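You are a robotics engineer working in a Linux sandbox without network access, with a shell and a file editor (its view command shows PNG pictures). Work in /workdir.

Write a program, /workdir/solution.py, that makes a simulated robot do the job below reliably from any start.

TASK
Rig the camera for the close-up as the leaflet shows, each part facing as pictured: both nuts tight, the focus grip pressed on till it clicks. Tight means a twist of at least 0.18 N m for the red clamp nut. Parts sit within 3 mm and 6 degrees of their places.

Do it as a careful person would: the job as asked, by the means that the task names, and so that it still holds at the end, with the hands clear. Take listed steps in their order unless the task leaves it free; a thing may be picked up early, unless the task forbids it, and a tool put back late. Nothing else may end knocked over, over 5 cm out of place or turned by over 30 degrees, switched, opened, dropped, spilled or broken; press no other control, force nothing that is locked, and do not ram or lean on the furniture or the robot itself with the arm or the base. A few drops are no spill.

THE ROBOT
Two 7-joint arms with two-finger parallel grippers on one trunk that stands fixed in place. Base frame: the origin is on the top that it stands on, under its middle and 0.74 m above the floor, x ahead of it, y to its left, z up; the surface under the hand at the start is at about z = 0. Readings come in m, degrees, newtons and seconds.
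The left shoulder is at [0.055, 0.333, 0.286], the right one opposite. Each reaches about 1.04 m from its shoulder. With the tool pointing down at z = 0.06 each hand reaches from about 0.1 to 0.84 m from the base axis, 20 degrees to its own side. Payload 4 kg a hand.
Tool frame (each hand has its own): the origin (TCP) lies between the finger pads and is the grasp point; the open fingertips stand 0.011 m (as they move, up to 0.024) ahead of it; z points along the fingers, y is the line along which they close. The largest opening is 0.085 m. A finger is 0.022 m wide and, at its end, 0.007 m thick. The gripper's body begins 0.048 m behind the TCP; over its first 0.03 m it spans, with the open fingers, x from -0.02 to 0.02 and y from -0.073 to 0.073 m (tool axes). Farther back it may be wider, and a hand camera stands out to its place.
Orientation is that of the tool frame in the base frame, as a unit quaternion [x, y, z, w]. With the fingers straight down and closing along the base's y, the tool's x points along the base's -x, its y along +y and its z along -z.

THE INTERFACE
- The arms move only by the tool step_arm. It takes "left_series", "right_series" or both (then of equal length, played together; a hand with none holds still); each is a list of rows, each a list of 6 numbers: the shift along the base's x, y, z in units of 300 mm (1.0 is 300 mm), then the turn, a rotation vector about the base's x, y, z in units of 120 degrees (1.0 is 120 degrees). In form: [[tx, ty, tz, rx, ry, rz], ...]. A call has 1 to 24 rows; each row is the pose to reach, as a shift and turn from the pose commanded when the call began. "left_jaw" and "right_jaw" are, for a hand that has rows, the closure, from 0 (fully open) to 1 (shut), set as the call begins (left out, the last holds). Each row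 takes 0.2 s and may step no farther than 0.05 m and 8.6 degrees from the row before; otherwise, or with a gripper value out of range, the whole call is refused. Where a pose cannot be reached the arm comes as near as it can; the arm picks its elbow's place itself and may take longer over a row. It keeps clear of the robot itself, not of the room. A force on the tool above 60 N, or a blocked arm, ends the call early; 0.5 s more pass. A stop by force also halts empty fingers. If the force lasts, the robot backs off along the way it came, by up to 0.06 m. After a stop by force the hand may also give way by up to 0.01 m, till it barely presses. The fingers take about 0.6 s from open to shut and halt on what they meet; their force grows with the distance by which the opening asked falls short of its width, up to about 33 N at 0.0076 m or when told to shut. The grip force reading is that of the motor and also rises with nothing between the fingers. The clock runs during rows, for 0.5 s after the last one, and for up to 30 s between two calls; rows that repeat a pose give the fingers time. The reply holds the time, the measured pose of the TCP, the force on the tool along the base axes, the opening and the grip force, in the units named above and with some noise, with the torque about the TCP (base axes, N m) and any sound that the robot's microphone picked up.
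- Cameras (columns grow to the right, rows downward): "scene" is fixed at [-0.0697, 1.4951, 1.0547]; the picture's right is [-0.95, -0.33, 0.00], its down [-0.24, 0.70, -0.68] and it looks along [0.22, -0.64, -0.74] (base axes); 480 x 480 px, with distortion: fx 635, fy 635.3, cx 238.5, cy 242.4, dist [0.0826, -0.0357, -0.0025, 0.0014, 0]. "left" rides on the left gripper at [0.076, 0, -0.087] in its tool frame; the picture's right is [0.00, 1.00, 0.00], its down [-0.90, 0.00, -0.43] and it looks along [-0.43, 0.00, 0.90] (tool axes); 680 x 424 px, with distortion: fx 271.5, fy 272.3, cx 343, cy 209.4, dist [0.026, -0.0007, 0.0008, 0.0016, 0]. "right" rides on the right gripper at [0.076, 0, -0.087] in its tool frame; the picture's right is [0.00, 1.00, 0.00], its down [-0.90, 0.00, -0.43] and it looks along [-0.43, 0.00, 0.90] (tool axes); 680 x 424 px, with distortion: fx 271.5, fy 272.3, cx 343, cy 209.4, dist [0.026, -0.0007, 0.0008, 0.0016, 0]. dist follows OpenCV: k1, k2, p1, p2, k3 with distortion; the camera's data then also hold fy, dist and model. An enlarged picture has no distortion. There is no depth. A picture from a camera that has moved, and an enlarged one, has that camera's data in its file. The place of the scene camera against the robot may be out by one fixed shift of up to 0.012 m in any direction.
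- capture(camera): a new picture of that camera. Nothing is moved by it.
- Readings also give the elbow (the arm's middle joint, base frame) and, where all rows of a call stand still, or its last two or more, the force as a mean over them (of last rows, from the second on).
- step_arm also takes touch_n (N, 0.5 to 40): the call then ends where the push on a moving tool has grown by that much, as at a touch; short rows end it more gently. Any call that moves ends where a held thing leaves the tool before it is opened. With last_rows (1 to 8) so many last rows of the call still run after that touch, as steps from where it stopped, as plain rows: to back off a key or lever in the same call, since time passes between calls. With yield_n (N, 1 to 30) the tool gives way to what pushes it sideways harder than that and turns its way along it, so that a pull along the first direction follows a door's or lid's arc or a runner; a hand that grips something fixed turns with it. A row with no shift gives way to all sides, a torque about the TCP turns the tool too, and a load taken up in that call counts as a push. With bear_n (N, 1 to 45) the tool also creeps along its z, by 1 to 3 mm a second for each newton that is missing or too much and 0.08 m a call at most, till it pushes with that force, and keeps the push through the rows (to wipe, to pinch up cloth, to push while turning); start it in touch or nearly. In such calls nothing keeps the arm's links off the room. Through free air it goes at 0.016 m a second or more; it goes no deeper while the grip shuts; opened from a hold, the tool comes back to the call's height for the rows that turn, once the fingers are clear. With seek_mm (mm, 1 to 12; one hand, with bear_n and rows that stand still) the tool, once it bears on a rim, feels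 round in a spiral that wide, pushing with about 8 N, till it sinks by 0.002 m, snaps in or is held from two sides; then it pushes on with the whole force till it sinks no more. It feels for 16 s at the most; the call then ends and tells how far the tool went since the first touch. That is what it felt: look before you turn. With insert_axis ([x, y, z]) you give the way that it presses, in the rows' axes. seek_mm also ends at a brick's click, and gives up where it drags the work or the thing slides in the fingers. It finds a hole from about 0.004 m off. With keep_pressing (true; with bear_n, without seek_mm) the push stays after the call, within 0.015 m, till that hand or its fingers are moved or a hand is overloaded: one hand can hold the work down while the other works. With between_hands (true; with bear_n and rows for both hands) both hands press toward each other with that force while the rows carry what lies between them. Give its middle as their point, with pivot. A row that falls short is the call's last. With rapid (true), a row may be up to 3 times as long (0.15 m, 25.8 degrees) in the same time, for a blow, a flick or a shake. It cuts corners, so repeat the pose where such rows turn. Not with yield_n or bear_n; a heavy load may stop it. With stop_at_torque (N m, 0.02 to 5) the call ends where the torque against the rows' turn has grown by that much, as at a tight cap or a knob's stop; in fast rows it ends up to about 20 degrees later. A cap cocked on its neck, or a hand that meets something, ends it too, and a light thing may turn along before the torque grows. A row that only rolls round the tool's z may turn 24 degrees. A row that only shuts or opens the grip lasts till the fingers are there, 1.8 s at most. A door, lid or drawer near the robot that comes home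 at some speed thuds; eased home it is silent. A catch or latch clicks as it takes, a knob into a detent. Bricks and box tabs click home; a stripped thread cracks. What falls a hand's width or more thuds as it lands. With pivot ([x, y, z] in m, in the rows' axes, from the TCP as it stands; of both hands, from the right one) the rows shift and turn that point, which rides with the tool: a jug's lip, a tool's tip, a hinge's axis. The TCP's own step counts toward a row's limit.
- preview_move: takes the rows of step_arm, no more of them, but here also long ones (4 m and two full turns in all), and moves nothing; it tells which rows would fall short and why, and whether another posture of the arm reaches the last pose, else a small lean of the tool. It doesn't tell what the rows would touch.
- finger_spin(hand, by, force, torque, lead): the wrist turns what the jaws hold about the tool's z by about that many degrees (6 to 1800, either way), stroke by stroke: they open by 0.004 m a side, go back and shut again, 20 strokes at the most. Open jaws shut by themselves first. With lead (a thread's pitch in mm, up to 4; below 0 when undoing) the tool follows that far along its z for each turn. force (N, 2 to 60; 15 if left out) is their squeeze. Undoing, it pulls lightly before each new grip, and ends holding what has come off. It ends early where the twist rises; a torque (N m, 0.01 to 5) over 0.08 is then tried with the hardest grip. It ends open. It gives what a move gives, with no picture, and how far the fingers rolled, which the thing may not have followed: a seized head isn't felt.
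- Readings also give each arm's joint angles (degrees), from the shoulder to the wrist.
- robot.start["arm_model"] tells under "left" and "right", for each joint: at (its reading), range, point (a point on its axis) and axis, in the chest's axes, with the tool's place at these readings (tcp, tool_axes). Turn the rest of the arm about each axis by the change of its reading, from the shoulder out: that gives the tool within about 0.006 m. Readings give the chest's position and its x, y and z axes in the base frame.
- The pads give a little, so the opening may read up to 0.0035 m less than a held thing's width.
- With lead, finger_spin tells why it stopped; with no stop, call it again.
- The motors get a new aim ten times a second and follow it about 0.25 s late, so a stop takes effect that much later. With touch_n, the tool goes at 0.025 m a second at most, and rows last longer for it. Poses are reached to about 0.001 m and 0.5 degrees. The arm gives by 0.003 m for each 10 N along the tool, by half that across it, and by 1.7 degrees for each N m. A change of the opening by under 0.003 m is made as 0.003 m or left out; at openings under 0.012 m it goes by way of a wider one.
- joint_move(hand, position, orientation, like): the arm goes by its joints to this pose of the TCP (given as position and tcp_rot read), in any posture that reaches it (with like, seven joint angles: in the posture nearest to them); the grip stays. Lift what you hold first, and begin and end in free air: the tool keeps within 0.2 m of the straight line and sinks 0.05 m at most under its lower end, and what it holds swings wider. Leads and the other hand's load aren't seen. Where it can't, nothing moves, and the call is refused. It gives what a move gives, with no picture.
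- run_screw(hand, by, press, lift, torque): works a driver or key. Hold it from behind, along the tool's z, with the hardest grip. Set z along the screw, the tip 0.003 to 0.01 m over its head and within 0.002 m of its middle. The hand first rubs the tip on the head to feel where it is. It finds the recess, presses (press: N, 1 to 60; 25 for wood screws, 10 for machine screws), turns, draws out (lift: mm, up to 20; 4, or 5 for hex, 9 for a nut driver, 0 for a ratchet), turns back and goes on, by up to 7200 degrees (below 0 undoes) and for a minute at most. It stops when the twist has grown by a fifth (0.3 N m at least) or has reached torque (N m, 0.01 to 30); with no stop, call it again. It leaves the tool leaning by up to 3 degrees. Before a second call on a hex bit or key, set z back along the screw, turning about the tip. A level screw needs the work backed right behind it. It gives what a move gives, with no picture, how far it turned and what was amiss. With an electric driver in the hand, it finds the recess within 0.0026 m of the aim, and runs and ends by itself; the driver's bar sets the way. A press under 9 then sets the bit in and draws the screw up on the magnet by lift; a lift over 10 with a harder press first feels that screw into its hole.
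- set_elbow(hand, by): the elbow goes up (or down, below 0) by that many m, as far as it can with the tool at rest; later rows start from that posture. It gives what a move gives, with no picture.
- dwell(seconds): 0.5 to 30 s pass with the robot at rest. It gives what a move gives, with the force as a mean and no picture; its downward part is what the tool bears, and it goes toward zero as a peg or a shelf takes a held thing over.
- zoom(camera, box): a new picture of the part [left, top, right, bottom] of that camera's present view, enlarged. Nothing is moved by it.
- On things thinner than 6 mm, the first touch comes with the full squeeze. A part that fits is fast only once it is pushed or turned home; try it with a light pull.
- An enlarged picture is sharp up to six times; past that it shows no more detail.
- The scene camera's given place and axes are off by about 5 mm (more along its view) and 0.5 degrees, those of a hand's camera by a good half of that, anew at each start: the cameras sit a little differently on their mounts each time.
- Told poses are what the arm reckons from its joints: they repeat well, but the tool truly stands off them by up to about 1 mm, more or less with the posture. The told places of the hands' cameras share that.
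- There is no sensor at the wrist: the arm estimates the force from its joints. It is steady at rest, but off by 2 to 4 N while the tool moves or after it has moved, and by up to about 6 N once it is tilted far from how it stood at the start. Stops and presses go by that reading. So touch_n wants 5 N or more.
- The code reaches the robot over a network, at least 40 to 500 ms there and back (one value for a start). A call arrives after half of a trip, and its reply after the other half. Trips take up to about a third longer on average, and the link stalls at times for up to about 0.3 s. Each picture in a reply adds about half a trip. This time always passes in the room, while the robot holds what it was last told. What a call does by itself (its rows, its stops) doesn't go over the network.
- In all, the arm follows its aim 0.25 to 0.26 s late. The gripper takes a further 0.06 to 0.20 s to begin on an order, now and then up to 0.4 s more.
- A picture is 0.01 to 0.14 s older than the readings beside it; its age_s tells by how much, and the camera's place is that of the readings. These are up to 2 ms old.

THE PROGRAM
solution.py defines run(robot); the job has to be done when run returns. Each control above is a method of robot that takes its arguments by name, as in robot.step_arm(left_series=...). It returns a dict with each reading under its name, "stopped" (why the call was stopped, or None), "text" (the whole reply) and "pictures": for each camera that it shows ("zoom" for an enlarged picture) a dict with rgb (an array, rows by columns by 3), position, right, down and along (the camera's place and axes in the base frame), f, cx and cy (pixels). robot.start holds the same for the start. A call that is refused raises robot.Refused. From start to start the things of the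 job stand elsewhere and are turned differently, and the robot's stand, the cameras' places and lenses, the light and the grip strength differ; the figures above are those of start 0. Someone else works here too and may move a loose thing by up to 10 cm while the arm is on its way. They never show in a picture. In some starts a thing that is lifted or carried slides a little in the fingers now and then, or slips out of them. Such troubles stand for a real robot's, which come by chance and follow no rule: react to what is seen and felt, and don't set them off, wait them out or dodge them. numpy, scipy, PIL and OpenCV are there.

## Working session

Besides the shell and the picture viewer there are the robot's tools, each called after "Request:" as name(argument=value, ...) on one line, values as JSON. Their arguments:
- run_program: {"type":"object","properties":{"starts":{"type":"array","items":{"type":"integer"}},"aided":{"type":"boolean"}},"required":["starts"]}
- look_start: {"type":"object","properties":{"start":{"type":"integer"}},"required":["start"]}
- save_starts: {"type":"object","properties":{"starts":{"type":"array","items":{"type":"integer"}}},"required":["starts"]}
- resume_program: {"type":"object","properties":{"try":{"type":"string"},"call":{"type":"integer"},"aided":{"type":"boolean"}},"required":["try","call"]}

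Start 0 reads:
time_s: 0.0
left_position: [0.2054, 0.7809, 0.2866]
left_tcp_rot: [0.0, 1.0, 0.0, 0.0]
left_wrist_force: [0.0, 0.0, 0.0]
left_wrist_torque: [0.0, 0.0, 0.0]
left_grip_width: 0.0853
left_grip_force: 0.0
left_joint angles: [-62.0, 23.7, 15.6, 80.6, -6.4, 76.5, -102.1]
left_elbow: [0.1349, 0.4839, 0.6698]
right_position: [0.3744, 0.0382, 0.3264]
right_tcp_rot: [0.001, 1.0, 0.0, 0.0]
right_wrist_force: [0.0, 0.0, 0.0]
right_wrist_torque: [0.0, 0.0, 0.0]
right_grip_width: 0.0853
right_grip_force: 0.1
right_joint angles: [49.0, 24.1, -0.6, 72.1, 0.2, 83.8, 130.4]
right_elbow: [0.1769, -0.2041, 0.6702]
chest position: [0.0002, 0.0001, 0.2856]
chest axes: [[1.0, 0.0, 0.0], [0.0, 1.0, 0.0], [0.0, 0.0, 1.0]]
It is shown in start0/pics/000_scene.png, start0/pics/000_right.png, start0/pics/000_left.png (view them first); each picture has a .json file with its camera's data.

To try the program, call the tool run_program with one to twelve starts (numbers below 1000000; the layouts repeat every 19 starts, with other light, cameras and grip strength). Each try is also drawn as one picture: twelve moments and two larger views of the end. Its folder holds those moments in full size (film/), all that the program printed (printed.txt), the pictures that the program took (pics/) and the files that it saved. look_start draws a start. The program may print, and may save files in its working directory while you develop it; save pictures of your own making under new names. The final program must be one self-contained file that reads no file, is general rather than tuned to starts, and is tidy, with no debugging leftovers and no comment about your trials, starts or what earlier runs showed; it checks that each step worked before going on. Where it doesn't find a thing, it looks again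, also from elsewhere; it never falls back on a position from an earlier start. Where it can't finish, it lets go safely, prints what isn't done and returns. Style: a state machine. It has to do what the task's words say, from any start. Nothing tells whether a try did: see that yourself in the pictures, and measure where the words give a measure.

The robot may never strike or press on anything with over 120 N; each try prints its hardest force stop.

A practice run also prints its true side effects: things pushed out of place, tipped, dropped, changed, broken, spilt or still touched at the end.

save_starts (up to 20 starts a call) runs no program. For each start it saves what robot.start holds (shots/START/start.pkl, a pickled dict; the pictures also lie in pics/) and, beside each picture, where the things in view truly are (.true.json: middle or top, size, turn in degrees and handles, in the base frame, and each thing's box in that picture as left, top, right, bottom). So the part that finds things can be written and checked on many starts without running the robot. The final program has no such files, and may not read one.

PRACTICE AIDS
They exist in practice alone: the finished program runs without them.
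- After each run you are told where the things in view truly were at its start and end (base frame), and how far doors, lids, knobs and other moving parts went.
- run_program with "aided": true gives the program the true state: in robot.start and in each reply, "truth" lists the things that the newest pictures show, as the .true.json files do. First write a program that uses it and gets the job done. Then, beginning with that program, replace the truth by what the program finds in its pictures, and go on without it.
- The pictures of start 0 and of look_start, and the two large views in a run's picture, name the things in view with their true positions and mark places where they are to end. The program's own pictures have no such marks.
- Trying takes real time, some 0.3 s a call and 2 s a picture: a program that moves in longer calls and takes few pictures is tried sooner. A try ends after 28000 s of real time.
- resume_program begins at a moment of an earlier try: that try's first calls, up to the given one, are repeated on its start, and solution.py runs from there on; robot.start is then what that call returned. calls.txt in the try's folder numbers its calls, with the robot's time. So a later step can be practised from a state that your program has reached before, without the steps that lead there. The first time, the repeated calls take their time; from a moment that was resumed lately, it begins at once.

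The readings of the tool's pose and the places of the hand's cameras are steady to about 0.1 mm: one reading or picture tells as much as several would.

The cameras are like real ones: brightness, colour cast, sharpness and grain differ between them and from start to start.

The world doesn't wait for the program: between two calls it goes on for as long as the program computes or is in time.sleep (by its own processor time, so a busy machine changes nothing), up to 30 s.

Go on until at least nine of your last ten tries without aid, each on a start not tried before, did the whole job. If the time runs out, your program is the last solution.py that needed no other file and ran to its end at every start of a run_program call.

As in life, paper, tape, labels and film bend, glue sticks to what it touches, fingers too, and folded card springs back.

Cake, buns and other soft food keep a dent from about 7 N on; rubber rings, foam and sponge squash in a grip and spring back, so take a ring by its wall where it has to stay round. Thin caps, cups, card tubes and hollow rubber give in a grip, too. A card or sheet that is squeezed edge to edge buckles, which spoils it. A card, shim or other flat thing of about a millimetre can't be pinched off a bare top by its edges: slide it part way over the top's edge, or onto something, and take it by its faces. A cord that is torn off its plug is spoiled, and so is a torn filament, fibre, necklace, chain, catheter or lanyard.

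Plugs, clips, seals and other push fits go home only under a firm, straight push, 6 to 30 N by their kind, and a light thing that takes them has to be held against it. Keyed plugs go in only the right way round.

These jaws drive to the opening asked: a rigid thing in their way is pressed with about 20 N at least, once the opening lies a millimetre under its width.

```bash
cd /workdir; ls -laR . | head -50; cat start0/pics/*.json; nproc; free -g; python3 -V; pip list 2>/dev/null
```

```text
.:
total 16
drwxr-xr-x  4 agent agent 4096 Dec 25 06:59 .
drwxr-xr-x 22 root  root  4096 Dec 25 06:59 ..
drwxr-xr-x  2 agent agent 4096 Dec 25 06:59 pics
drwxr-xr-x  3 agent agent 4096 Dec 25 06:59 start0

./pics:
total 8
drwxr-xr-x 2 agent agent 4096 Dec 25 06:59 .
drwxr-xr-x 4 agent agent 4096 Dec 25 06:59 ..

./start0:
total 12
drwxr-xr-x 3 agent agent 4096 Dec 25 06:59 .
drwxr-xr-x 4 agent agent 4096 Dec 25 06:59 ..
drwxr-xr-x 2 agent agent 4096 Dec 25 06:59 pics

./start0/pics:
total 1220
drwxr-xr-x 2 agent agent   4096 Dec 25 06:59 .
drwxr-xr-x 3 agent agent   4096 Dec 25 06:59 ..
-rw-r--r-- 1 agent agent    272 Jan  1  1970 000_left.json
-rw-r--r-- 1 agent agent 446275 Jan  1  1970 000_left.png
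-rw-r--r-- 1 agent agent    270 Jan  1  1970 000_right.json
-rw-r--r-- 1 agent agent 423914 Jan  1  1970 000_right.png
-rw-r--r-- 1 agent agent    278 Jan  1  1970 000_scene.json
-rw-r--r-- 1 agent agent 352262 Jan  1  1970 000_scene.png
{"position": [0.1292, 0.7812, 0.3742], "right": [-0.0011, 1.0, 0.0005], "down": [0.9037, 0.0007, 0.4281], "along": [0.4281, 0.0009, -0.9037], "f": 271.5, "cx": 343.0, "cy": 209.4, "fy": 272.3, "dist": [0.026, -0.0007, 0.0008, 0.0016, 0], "model": "radial", "age_s": 0.039}{"position": [0.2984, 0.038, 0.4132], "right": [-0.0, 1.0, -0.0003], "down": [0.9036, 0.0001, 0.4284], "along": [0.4284, -0.0003, -0.9036], "f": 271.5, "cx": 343.0, "cy": 209.4, "fy": 272.3, "dist": [0.026, -0.0007, 0.0008, 0.0016, 0], "model": "radial", "age_s": 0.034}{"position": [-0.0697, 1.4951, 1.0547], "right": [-0.9451, -0.3267, 0.0], "down": [-0.2407, 0.6964, -0.6761], "along": [0.2209, -0.639, -0.7368], "f": 635.0, "cx": 238.5, "cy": 242.4, "fy": 635.3, "dist": [0.0826, -0.0357, -0.0025, 0.0014, 0], "model": "radial", "age_s": 0.088}2
               total        used        free      shared  buff/cache   available
Mem:               3           0           3           0           0           3
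Swap:              0           0           0
Python 3.13.15
```

View /workdir/start0/pics/000_scene.png

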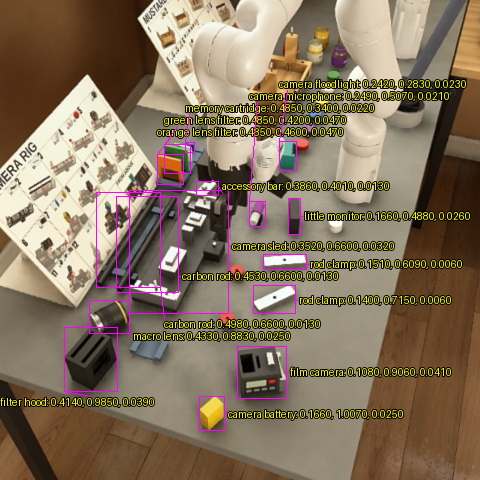

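View /workdir/start0/pics/000_right.png

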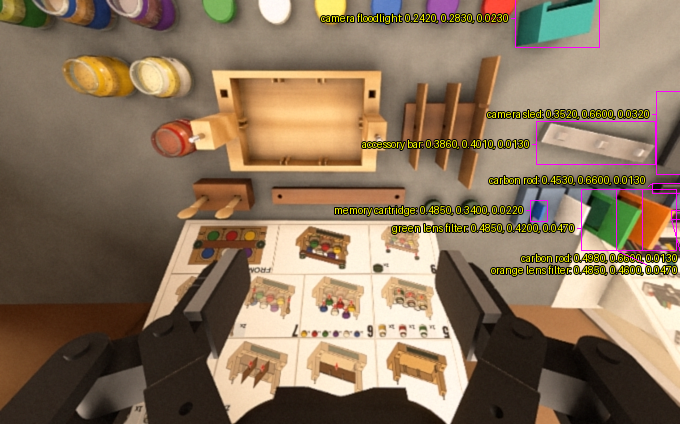

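View /workdir/start0/pics/000_left.png

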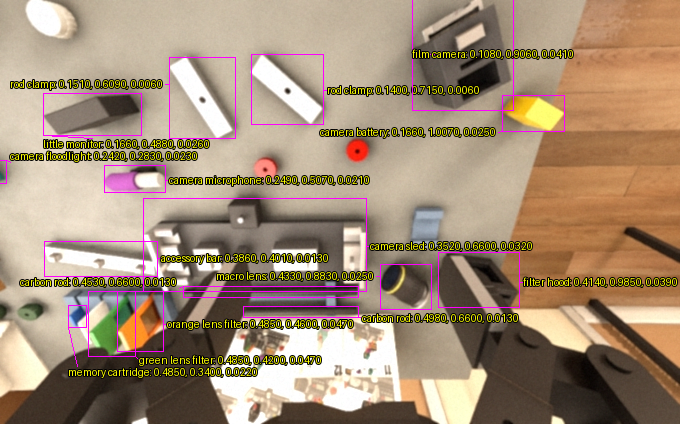

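Request:
save_starts(starts=[0,1,2,3,4,5,6,7,8,9,10,11,12,13,14,15,16,17,18])

```text
shots/0: start.pkl, pics/000_scene.true.json, pics/000_right.true.json, pics/000_left.true.json
shots/1: start.pkl, pics/000_scene.true.json, pics/000_right.true.json, pics/000_left.true.json
shots/2: start.pkl, pics/000_scene.true.json, pics/000_right.true.json, pics/000_left.true.json
shots/3: start.pkl, pics/000_scene.true.json, pics/000_right.true.json, pics/000_left.true.json
shots/4: start.pkl, pics/000_scene.true.json, pics/000_right.true.json, pics/000_left.true.json
shots/5: start.pkl, pics/000_scene.true.json, pics/000_right.true.json, pics/000_left.true.json
shots/6: start.pkl, pics/000_scene.true.json, pics/000_right.true.json, pics/000_left.true.json
shots/7: start.pkl, pics/000_scene.true.json, pics/000_right.true.json, pics/000_left.true.json
shots/8: start.pkl, pics/000_scene.true.json, pics/000_right.true.json, pics/000_left.true.json
shots/9: start.pkl, pics/000_scene.true.json, pics/000_right.true.json, pics/000_left.true.json
shots/10: start.pkl, pics/000_scene.true.json, pics/000_right.true.json, pics/000_left.true.json
shots/11: start.pkl, pics/000_scene.true.json, pics/000_right.true.json, pics/000_left.true.json
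shots/12: start.pkl, pics/000_scene.true.json, pics/000_right.true.json, pics/000_left.true.json
shots/13: start.pkl, pics/000_scene.true.json, pics/000_right.true.json, pics/000_left.true.json
shots/14: start.pkl, pics/000_scene.true.json, pics/000_right.true.json, pics/000_left.true.json
shots/15: start.pkl, pics/000_scene.true.json, pics/000_right.true.json, pics/000_left.true.json
shots/16: start.pkl, pics/000_scene.true.json, pics/000_right.true.json, pics/000_left.true.json
shots/17: start.pkl, pics/000_scene.true.json, pics/000_right.true.json, pics/000_left.true.json
shots/18: start.pkl, pics/000_scene.true.json, pics/000_right.true.json, pics/000_left.true.json
```

```bash
cd /workdir; ls -la shots/0 shots/0/pics; python3 -c "
import json,pickle
for c in ['scene','right','left']:
    d=json.load(open(f'shots/0/pics/000_{c}.true.json'))
    print(c, type(d))
    for t in (d if isinstance(d,list) else d.items()): print('  ',t)
s=pickle.load(open('shots/0/start.pkl','rb'))
for k,v in s.items():
    if k!='pictures': print(k,':',v)
    else:
        for c,p in v.items(): print(c,{a:(b if a!='rgb' else b.shape) for a,b in p.items()})
"; python3 -c "import cv2,scipy,numpy,PIL;print(cv2.__version__,scipy.__version__,numpy.__version__,PIL.__version__)"; python3 -c "import matplotlib" ; python3 -c "import torch"; which gcc g++
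```

```text
shots/0:
total 2384
drwxr-xr-x  3 agent agent    4096 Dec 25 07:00 .
drwxr-xr-x 21 agent agent    4096 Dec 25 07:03 ..
drwxr-xr-x  2 agent agent    4096 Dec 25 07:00 pics
-rw-r--r--  1 agent agent 2426125 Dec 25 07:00 start.pkl

shots/0/pics:
total 1204
drwxr-xr-x 2 agent agent   4096 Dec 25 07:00 .
drwxr-xr-x 3 agent agent   4096 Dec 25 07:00 ..
-rw-r--r-- 1 agent agent    272 Jan  1  1970 000_left.json
-rw-r--r-- 1 agent agent 436087 Jan  1  1970 000_left.png
-rw-r--r-- 1 agent agent   2778 Jan  1  1970 000_left.true.json
-rw-r--r-- 1 agent agent    270 Jan  1  1970 000_right.json
-rw-r--r-- 1 agent agent 429266 Jan  1  1970 000_right.png
-rw-r--r-- 1 agent agent   2556 Jan  1  1970 000_right.true.json
-rw-r--r-- 1 agent agent    278 Jan  1  1970 000_scene.json
-rw-r--r-- 1 agent agent 328977 Jan  1  1970 000_scene.png
-rw-r--r-- 1 agent agent   2788 Jan  1  1970 000_scene.true.json
scene <class 'dict'>
   ('time_s', 0.0)
   ('things', [{'name': 'camera sled', 'centre': [0.352, 0.66, 0.032], 'size': [0.31, 0.136, 0.064], 'yaw': -90.0, 'tilt': 0, 'foot_top_z': [0.0, 0.064], 'box': [129, 190, 228, 313]}, {'name': 'carbon rod', 'centre': [0.453, 0.66, 0.013], 'size': [0.292, 0.015, 0.015], 'yaw': -90.0, 'tilt': 6, 'foot_top_z': [0.005, 0.022], 'box': [116, 196, 178, 292]}, {'name': 'rod clamp', 'centre': [0.14, 0.715, 0.006], 'size': [0.024, 0.09, 0.012], 'yaw': 139.0, 'tilt': 0, 'foot_top_z': [0.0, 0.012], 'box': [253, 285, 295, 313]}, {'name': 'carbon rod', 'centre': [0.498, 0.66, 0.013], 'size': [0.292, 0.015, 0.015], 'yaw': -90.0, 'tilt': 6, 'foot_top_z': [0.005, 0.022], 'box': [96, 192, 160, 287]}, {'name': 'rod clamp', 'centre': [0.151, 0.609, 0.006], 'size': [0.024, 0.09, 0.012], 'yaw': -65.0, 'tilt': 0, 'foot_top_z': [0.0, 0.012], 'box': [263, 254, 306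, 269]}, {'name': 'film camera', 'centre': [0.108, 0.906, 0.041], 'size': [0.081, 0.058, 0.081], 'yaw': -152.0, 'tilt': 0, 'foot_top_z': [0.0, 0.081], 'box': [237, 346, 286, 398]}, {'name': 'macro lens', 'centre': [0.433, 0.883, 0.025], 'size': [0.064, 0.05, 0.05], 'yaw': -126.0, 'tilt': 1, 'foot_top_z': [-0.001, 0.05], 'box': [89, 300, 129, 333]}, {'name': 'filter hood', 'centre': [0.414, 0.985, 0.039], 'size': [0.048, 0.076, 0.078], 'yaw': -9.0, 'tilt': 0, 'foot_top_z': [0.0, 0.078], 'box': [64, 327, 117, 391]}, {'name': 'orange lens filter', 'centre': [0.485, 0.46, 0.047], 'size': [0.006, 0.06, 0.085], 'yaw': -90.0, 'tilt': 0, 'foot_top_z': [0.004, 0.089], 'box': [157, 154, 183, 184]}, {'name': 'green lens filter', 'centre': [0.485, 0.42, 0.047], 'size': [0.006, 0.06, 0.085], 'yaw': -90.0, 'tilt': 0, 'foot_top_z': [0.004, 0.089], 'box': [164, 144, 190, 173]}, {'name': 'memory cartridge', 'centre': [0.485, 0.34, 0.022], 'size': [0.004, 0.024, 0.036], 'yaw': -90.0, 'tilt': 0, 'foot_top_z': [0.004, 0.04], 'box': [185, 142, 194, 152]}, {'name': 'camera battery', 'centre': [0.166, 1.007, 0.025], 'size': [0.021, 0.037, 0.05], 'yaw': 154.0, 'tilt': 0, 'foot_top_z': [0.0, 0.05], 'box': [199, 396, 224, 430]}, {'name': 'accessory bar', 'centre': [0.386, 0.401, 0.013], 'size': [0.026, 0.156, 0.025], 'yaw': 168.0, 'tilt': 0, 'foot_top_z': [0.0, 0.025], 'box': [196, 181, 218, 195]}, {'name': 'little monitor', 'centre': [0.166, 0.488, 0.026], 'size': [0.068, 0.022, 0.052], 'yaw': -73.0, 'tilt': 0, 'foot_top_z': [0.0, 0.052], 'box': [288, 198, 300, 234]}, {'name': 'camera microphone', 'centre': [0.249, 0.507, 0.021], 'size': [0.064, 0.024, 0.041], 'yaw': -88.0, 'tilt': 0, 'foot_top_z': [0.0, 0.041], 'box': [249, 201, 265, 226]}, {'name': 'camera floodlight', 'centre': [0.242, 0.283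, 0.023], 'size': [0.037, 0.054, 0.046], 'yaw': -171.0, 'tilt': 0, 'foot_top_z': [0.0, 0.046], 'box': [279, 141, 296, 170]}])
right <class 'dict'>
   ('time_s', 0.0)
   ('things', [{'name': 'camera sled', 'centre': [0.352, 0.66, 0.032], 'size': [0.31, 0.136, 0.064], 'yaw': -90.0, 'tilt': 0, 'foot_top_z': [0.0, 0.064], 'box': [656, 91, 700, 174]}, {'name': 'carbon rod', 'centre': [0.453, 0.66, 0.013], 'size': [0.292, 0.015, 0.015], 'yaw': -90.0, 'tilt': 6, 'foot_top_z': [0.005, 0.022], 'box': [652, 183, 699, 193]}, {'name': 'rod clamp', 'centre': [0.14, 0.715, 0.006], 'size': [0.024, 0.09, 0.012], 'yaw': 139.0, 'tilt': 0, 'foot_top_z': [0.0, 0.012]}, {'name': 'carbon rod', 'centre': [0.498, 0.66, 0.013], 'size': [0.292, 0.015, 0.015], 'yaw': -90.0, 'tilt': 6, 'foot_top_z': [0.005, 0.022], 'box': [671, 210, 699, 219]}, {'name': 'rod clamp', 'centre': [0.151, 0.609, 0.006], 'size': [0.024, 0.09, 0.012], 'yaw': -65.0, 'tilt': 0, 'foot_top_z': [0.0, 0.012]}, {'name': 'film camera', 'centre': [0.108, 0.906, 0.041], 'size': [0.081, 0.058, 0.081], 'yaw': -152.0, 'tilt': 0, 'foot_top_z': [0.0, 0.081]}, {'name': 'macro lens', 'centre': [0.433, 0.883, 0.025], 'size': [0.064, 0.05, 0.05], 'yaw': -126.0, 'tilt': 1, 'foot_top_z': [-0.001, 0.05]}, {'name': 'filter hood', 'centre': [0.414, 0.985, 0.039], 'size': [0.048, 0.076, 0.078], 'yaw': -9.0, 'tilt': 0, 'foot_top_z': [0.0, 0.078]}, {'name': 'orange lens filter', 'centre': [0.485, 0.46, 0.047], 'size': [0.006, 0.06, 0.085], 'yaw': -90.0, 'tilt': 0, 'foot_top_z': [0.004, 0.089], 'box': [616, 189, 676, 250]}, {'name': 'green lens filter', 'centre': [0.485, 0.42, 0.047], 'size': [0.006, 0.06, 0.085], 'yaw': -90.0, 'tilt': 0, 'foot_top_z': [0.004, 0.089], 'box': [581, 189, 642, 250]}, {'name': 'memory cartridge', 'centre': [0.485, 0.34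, 0.022], 'size': [0.004, 0.024, 0.036], 'yaw': -90.0, 'tilt': 0, 'foot_top_z': [0.004, 0.04], 'box': [530, 200, 547, 221]}, {'name': 'camera battery', 'centre': [0.166, 1.007, 0.025], 'size': [0.021, 0.037, 0.05], 'yaw': 154.0, 'tilt': 0, 'foot_top_z': [0.0, 0.05]}, {'name': 'accessory bar', 'centre': [0.386, 0.401, 0.013], 'size': [0.026, 0.156, 0.025], 'yaw': 168.0, 'tilt': 0, 'foot_top_z': [0.0, 0.025], 'box': [536, 121, 655, 164]}, {'name': 'little monitor', 'centre': [0.166, 0.488, 0.026], 'size': [0.068, 0.022, 0.052], 'yaw': -73.0, 'tilt': 0, 'foot_top_z': [0.0, 0.052]}, {'name': 'camera microphone', 'centre': [0.249, 0.507, 0.021], 'size': [0.064, 0.024, 0.041], 'yaw': -88.0, 'tilt': 0, 'foot_top_z': [0.0, 0.041]}, {'name': 'camera floodlight', 'centre': [0.242, 0.283, 0.023], 'size': [0.037, 0.054, 0.046], 'yaw': -171.0, 'tilt': 0, 'foot_top_z': [0.0, 0.046], 'box': [515, -9, 599, 47]}])
left <class 'dict'>
   ('time_s', 0.0)
   ('things', [{'name': 'camera sled', 'centre': [0.352, 0.66, 0.032], 'size': [0.31, 0.136, 0.064], 'yaw': -90.0, 'tilt': 0, 'foot_top_z': [0.0, 0.064], 'box': [143, 198, 366, 291]}, {'name': 'carbon rod', 'centre': [0.453, 0.66, 0.013], 'size': [0.292, 0.015, 0.015], 'yaw': -90.0, 'tilt': 6, 'foot_top_z': [0.005, 0.022], 'box': [183, 286, 358, 297]}, {'name': 'rod clamp', 'centre': [0.14, 0.715, 0.006], 'size': [0.024, 0.09, 0.012], 'yaw': 139.0, 'tilt': 0, 'foot_top_z': [0.0, 0.012], 'box': [251, 54, 323, 124]}, {'name': 'carbon rod', 'centre': [0.498, 0.66, 0.013], 'size': [0.292, 0.015, 0.015], 'yaw': -90.0, 'tilt': 6, 'foot_top_z': [0.005, 0.022], 'box': [243, 306, 358, 317]}, {'name': 'rod clamp', 'centre': [0.151, 0.609, 0.006], 'size': [0.024, 0.09, 0.012], 'yaw': -65.0, 'tilt': 0, 'foot_top_z': [0.0, 0.012], 'box': [169, 57, 235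, 138]}, {'name': 'film camera', 'centre': [0.108, 0.906, 0.041], 'size': [0.081, 0.058, 0.081], 'yaw': -152.0, 'tilt': 0, 'foot_top_z': [0.0, 0.081], 'box': [412, -4, 513, 110]}, {'name': 'macro lens', 'centre': [0.433, 0.883, 0.025], 'size': [0.064, 0.05, 0.05], 'yaw': -126.0, 'tilt': 1, 'foot_top_z': [-0.001, 0.05], 'box': [380, 264, 431, 309]}, {'name': 'filter hood', 'centre': [0.414, 0.985, 0.039], 'size': [0.048, 0.076, 0.078], 'yaw': -9.0, 'tilt': 0, 'foot_top_z': [0.0, 0.078], 'box': [438, 252, 519, 307]}, {'name': 'orange lens filter', 'centre': [0.485, 0.46, 0.047], 'size': [0.006, 0.06, 0.085], 'yaw': -90.0, 'tilt': 0, 'foot_top_z': [0.004, 0.089], 'box': [117, 291, 163, 351]}, {'name': 'green lens filter', 'centre': [0.485, 0.42, 0.047], 'size': [0.006, 0.06, 0.085], 'yaw': -90.0, 'tilt': 0, 'foot_top_z': [0.004, 0.089], 'box': [88, 291, 135, 356]}, {'name': 'memory cartridge', 'centre': [0.485, 0.34, 0.022], 'size': [0.004, 0.024, 0.036], 'yaw': -90.0, 'tilt': 0, 'foot_top_z': [0.004, 0.04], 'box': [68, 305, 86, 327]}, {'name': 'camera battery', 'centre': [0.166, 1.007, 0.025], 'size': [0.021, 0.037, 0.05], 'yaw': 154.0, 'tilt': 0, 'foot_top_z': [0.0, 0.05], 'box': [502, 95, 564, 131]}, {'name': 'accessory bar', 'centre': [0.386, 0.401, 0.013], 'size': [0.026, 0.156, 0.025], 'yaw': 168.0, 'tilt': 0, 'foot_top_z': [0.0, 0.025], 'box': [44, 241, 157, 276]}, {'name': 'little monitor', 'centre': [0.166, 0.488, 0.026], 'size': [0.068, 0.022, 0.052], 'yaw': -73.0, 'tilt': 0, 'foot_top_z': [0.0, 0.052], 'box': [43, 93, 141, 135]}, {'name': 'camera microphone', 'centre': [0.249, 0.507, 0.021], 'size': [0.064, 0.024, 0.041], 'yaw': -88.0, 'tilt': 0, 'foot_top_z': [0.0, 0.041], 'box': [104, 165, 165, 192]}, {'name': 'camera floodlight', 'centre': [0.242, 0.283, 0.023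], 'size': [0.037, 0.054, 0.046], 'yaw': -171.0, 'tilt': 0, 'foot_top_z': [0.0, 0.046], 'box': [-9, 160, 6, 183]}])
stopped : None
text : time_s: 0.0
left_position: [0.2054, 0.7809, 0.2866]
left_tcp_rot: [0.0, 1.0, 0.0, 0.0]
left_wrist_force: [0.0, 0.0, 0.0]
left_wrist_torque: [0.0, 0.0, 0.0]
left_grip_width: 0.0853
left_grip_force: 0.0
left_joint angles: [-62.0, 23.7, 15.6, 80.6, -6.4, 76.5, -102.1]
left_elbow: [0.1349, 0.4839, 0.6698]
right_position: [0.3744, 0.0382, 0.3264]
right_tcp_rot: [0.001, 1.0, 0.0, 0.0]
right_wrist_force: [0.0, 0.0, 0.0]
right_wrist_torque: [0.0, 0.0, 0.0]
right_grip_width: 0.0853
right_grip_force: 0.1
right_joint angles: [49.0, 24.1, -0.6, 72.1, 0.2, 83.8, 130.4]
right_elbow: [0.1769, -0.2041, 0.6702]
chest position: [0.0002, 0.0001, 0.2856]
chest axes: [[1.0, 0.0, 0.0], [0.0, 1.0, 0.0], [0.0, 0.0, 1.0]]
time_s : 0.0
left_position : [0.2054, 0.7809, 0.2866]
left_tcp_rot : [0.0, 1.0, 0.0, 0.0]
left_wrist_force : [0.0, 0.0, 0.0]
left_wrist_torque : [0.0, 0.0, 0.0]
left_grip_width : 0.0853
left_grip_force : 0.0
left_joint angles : [-62.0, 23.7, 15.6, 80.6, -6.4, 76.5, -102.1]
left_elbow : [0.1349, 0.4839, 0.6698]
right_position : [0.3744, 0.0382, 0.3264]
right_tcp_rot : [0.001, 1.0, 0.0, 0.0]
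right_wrist_force : [0.0, 0.0, 0.0]
right_wrist_torque : [0.0, 0.0, 0.0]
right_grip_width : 0.0853
right_grip_force : 0.1
right_joint angles : [49.0, 24.1, -0.6, 72.1, 0.2, 83.8, 130.4]
right_elbow : [0.1769, -0.2041, 0.6702]
chest position : [0.0002, 0.0001, 0.2856]
chest axes : [[1.0, 0.0, 0.0], [0.0, 1.0, 0.0], [0.0, 0.0, 1.0]]
scene {'position': array([-0.0697,  1.4951,  1.0547]), 'right': array([-0.9451, -0.3267,  0.    ]), 'down': array([-0.2407,  0.6964, -0.6761]), 'along': array([ 0.2209, -0.639 , -0.7368]), 'f': 635.0, 'cx': 238.5, 'cy': 242.4, 'fy': 635.3, 'dist': array([ 0.0826, -0.0357, -0.0025,  0.0014,  0.    ]), 'model': 'radial', 'age_s': 0.088, 'rgb': (480, 480, 3)}
right {'position': array([0.2984, 0.038 , 0.4132]), 'right': array([-0.e+00,  1.e+00, -3.e-04]), 'down': array([9.036e-01, 1.000e-04, 4.284e-01]), 'along': array([ 4.284e-01, -3.000e-04, -9.036e-01]), 'f': 271.5, 'cx': 343.0, 'cy': 209.4, 'fy': 272.3, 'dist': array([ 0.026 , -0.0007,  0.0008,  0.0016,  0.    ]), 'model': 'radial', 'age_s': 0.034, 'rgb': (424, 680, 3)}
left {'position': array([0.1292, 0.7812, 0.3742]), 'right': array([-1.1e-03,  1.0e+00,  5.0e-04]), 'down': array([9.037e-01, 7.000e-04, 4.281e-01]), 'along': array([ 4.281e-01,  9.000e-04, -9.037e-01]), 'f': 271.5, 'cx': 343.0, 'cy': 209.4, 'fy': 272.3, 'dist': array([ 0.026 , -0.0007,  0.0008,  0.0016,  0.    ]), 'model': 'radial', 'age_s': 0.039, 'rgb': (424, 680, 3)}
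arm_model : {'left': {'at': [-62.04, 23.74, 15.64, 80.62, -6.38, 76.51, -102.09], 'range': [[-175.0, 175.0], [-126.0, 126.0], [-175.0, 175.0], [2.0, 145.0], [-175.0, 175.0], [-117.0, 117.0], [-175.0, 175.0]], 'point': [[0.06, 0.33, -0.1283], [0.0553, 0.3325, 0.0], [0.0893, 0.4103, 0.1926], [0.1352, 0.4836, 0.3845], [0.1838, 0.6803, 0.3352], [0.2055, 0.781, 0.3105], [0.2056, 0.781, 0.143]], 'axis': [[0.0, 0.0, -1.0], [-0.8833, 0.4688, 0.0], [0.1887, 0.3556, 0.9154], [-0.9663, 0.2335, 0.1085], [0.2035, 0.9509, -0.2333], [-0.9778, 0.2094, 0.0004], [-0.0004, 0.0001, -1.0]], 'slides': [False, False, False, False, False, False, False], 'tcp': [0.2055, 0.781, 0.001], 'tool_axes': [[-1.0, 0.0, 0.0004], [0.0, 1.0, 0.0001], [-0.0004, 0.0001, -1.0]]}, 'right': {'at': [49.0, 24.14, -0.56, 72.09, 0.25, 83.82, 130.39], 'range': [[-175.0, 175.0], [-126.0, 126.0], [-175.0, 175.0], [2.0, 145.0], [-175.0, 175.0], [-117.0, 117.0], [-175.0, 175.0]], 'point': [[0.06, -0.33, -0.1283], [0.0641, -0.3335, 0.0], [0.1253, -0.2728, 0.192], [0.1769, -0.2037, 0.384], [0.3065, -0.0419, 0.3615], [0.3747, 0.0383, 0.35], [0.3745, 0.0383, 0.1825]], 'axis': [[0.0, 0.0, 1.0], [-0.7547, 0.6561, 0.0], [-0.2683, -0.3086, -0.9126], [-0.7605, 0.6493, 0.004], [-0.6451, -0.7563, 0.1084], [-0.7608, 0.6489, -0.0003], [0.0003, 0.0007, 1.0]], 'slides': [False, False, False, False, False, False, False], 'tcp': [0.3745, 0.0382, 0.0405], 'tool_axes': [[-1.0, 0.0012, 0.0003], [0.0012, 1.0, -0.0007], [-0.0003, -0.0007, -1.0]]}}
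4.12.0 1.16.1 2.3.5 12.3.0Traceback (most recent call last):
  File "<string>", line 1, in <module>
    import matplotlib
ModuleNotFoundError: No module named 'matplotlib'
Traceback (most recent call last):
  File "<string>", line 1, in <module>
    import torch
ModuleNotFoundError: No module named 'torch'
which: no gcc in (/usr/local/sbin:/usr/local/bin:/usr/sbin:/usr/bin:/sbin:/bin)
which: no g++ in (/usr/local/sbin:/usr/local/bin:/usr/sbin:/usr/bin:/sbin:/bin)
```

```bash
cd /workdir; mkdir -p w; python3 -c "
from PIL import Image
ims=[Image.open(f'shots/{i}/pics/000_scene.png') for i in range(19)]
for k in range(2):
    W=Image.new('RGB',(480*4,480*3))
    for j,im in enumerate(ims[k*12:k*12+12]): W.paste(im,((j%4)*480,(j//4)*480))
    W.save(f'w/scenes{k}.png')
"
```

```text
(no output)
```

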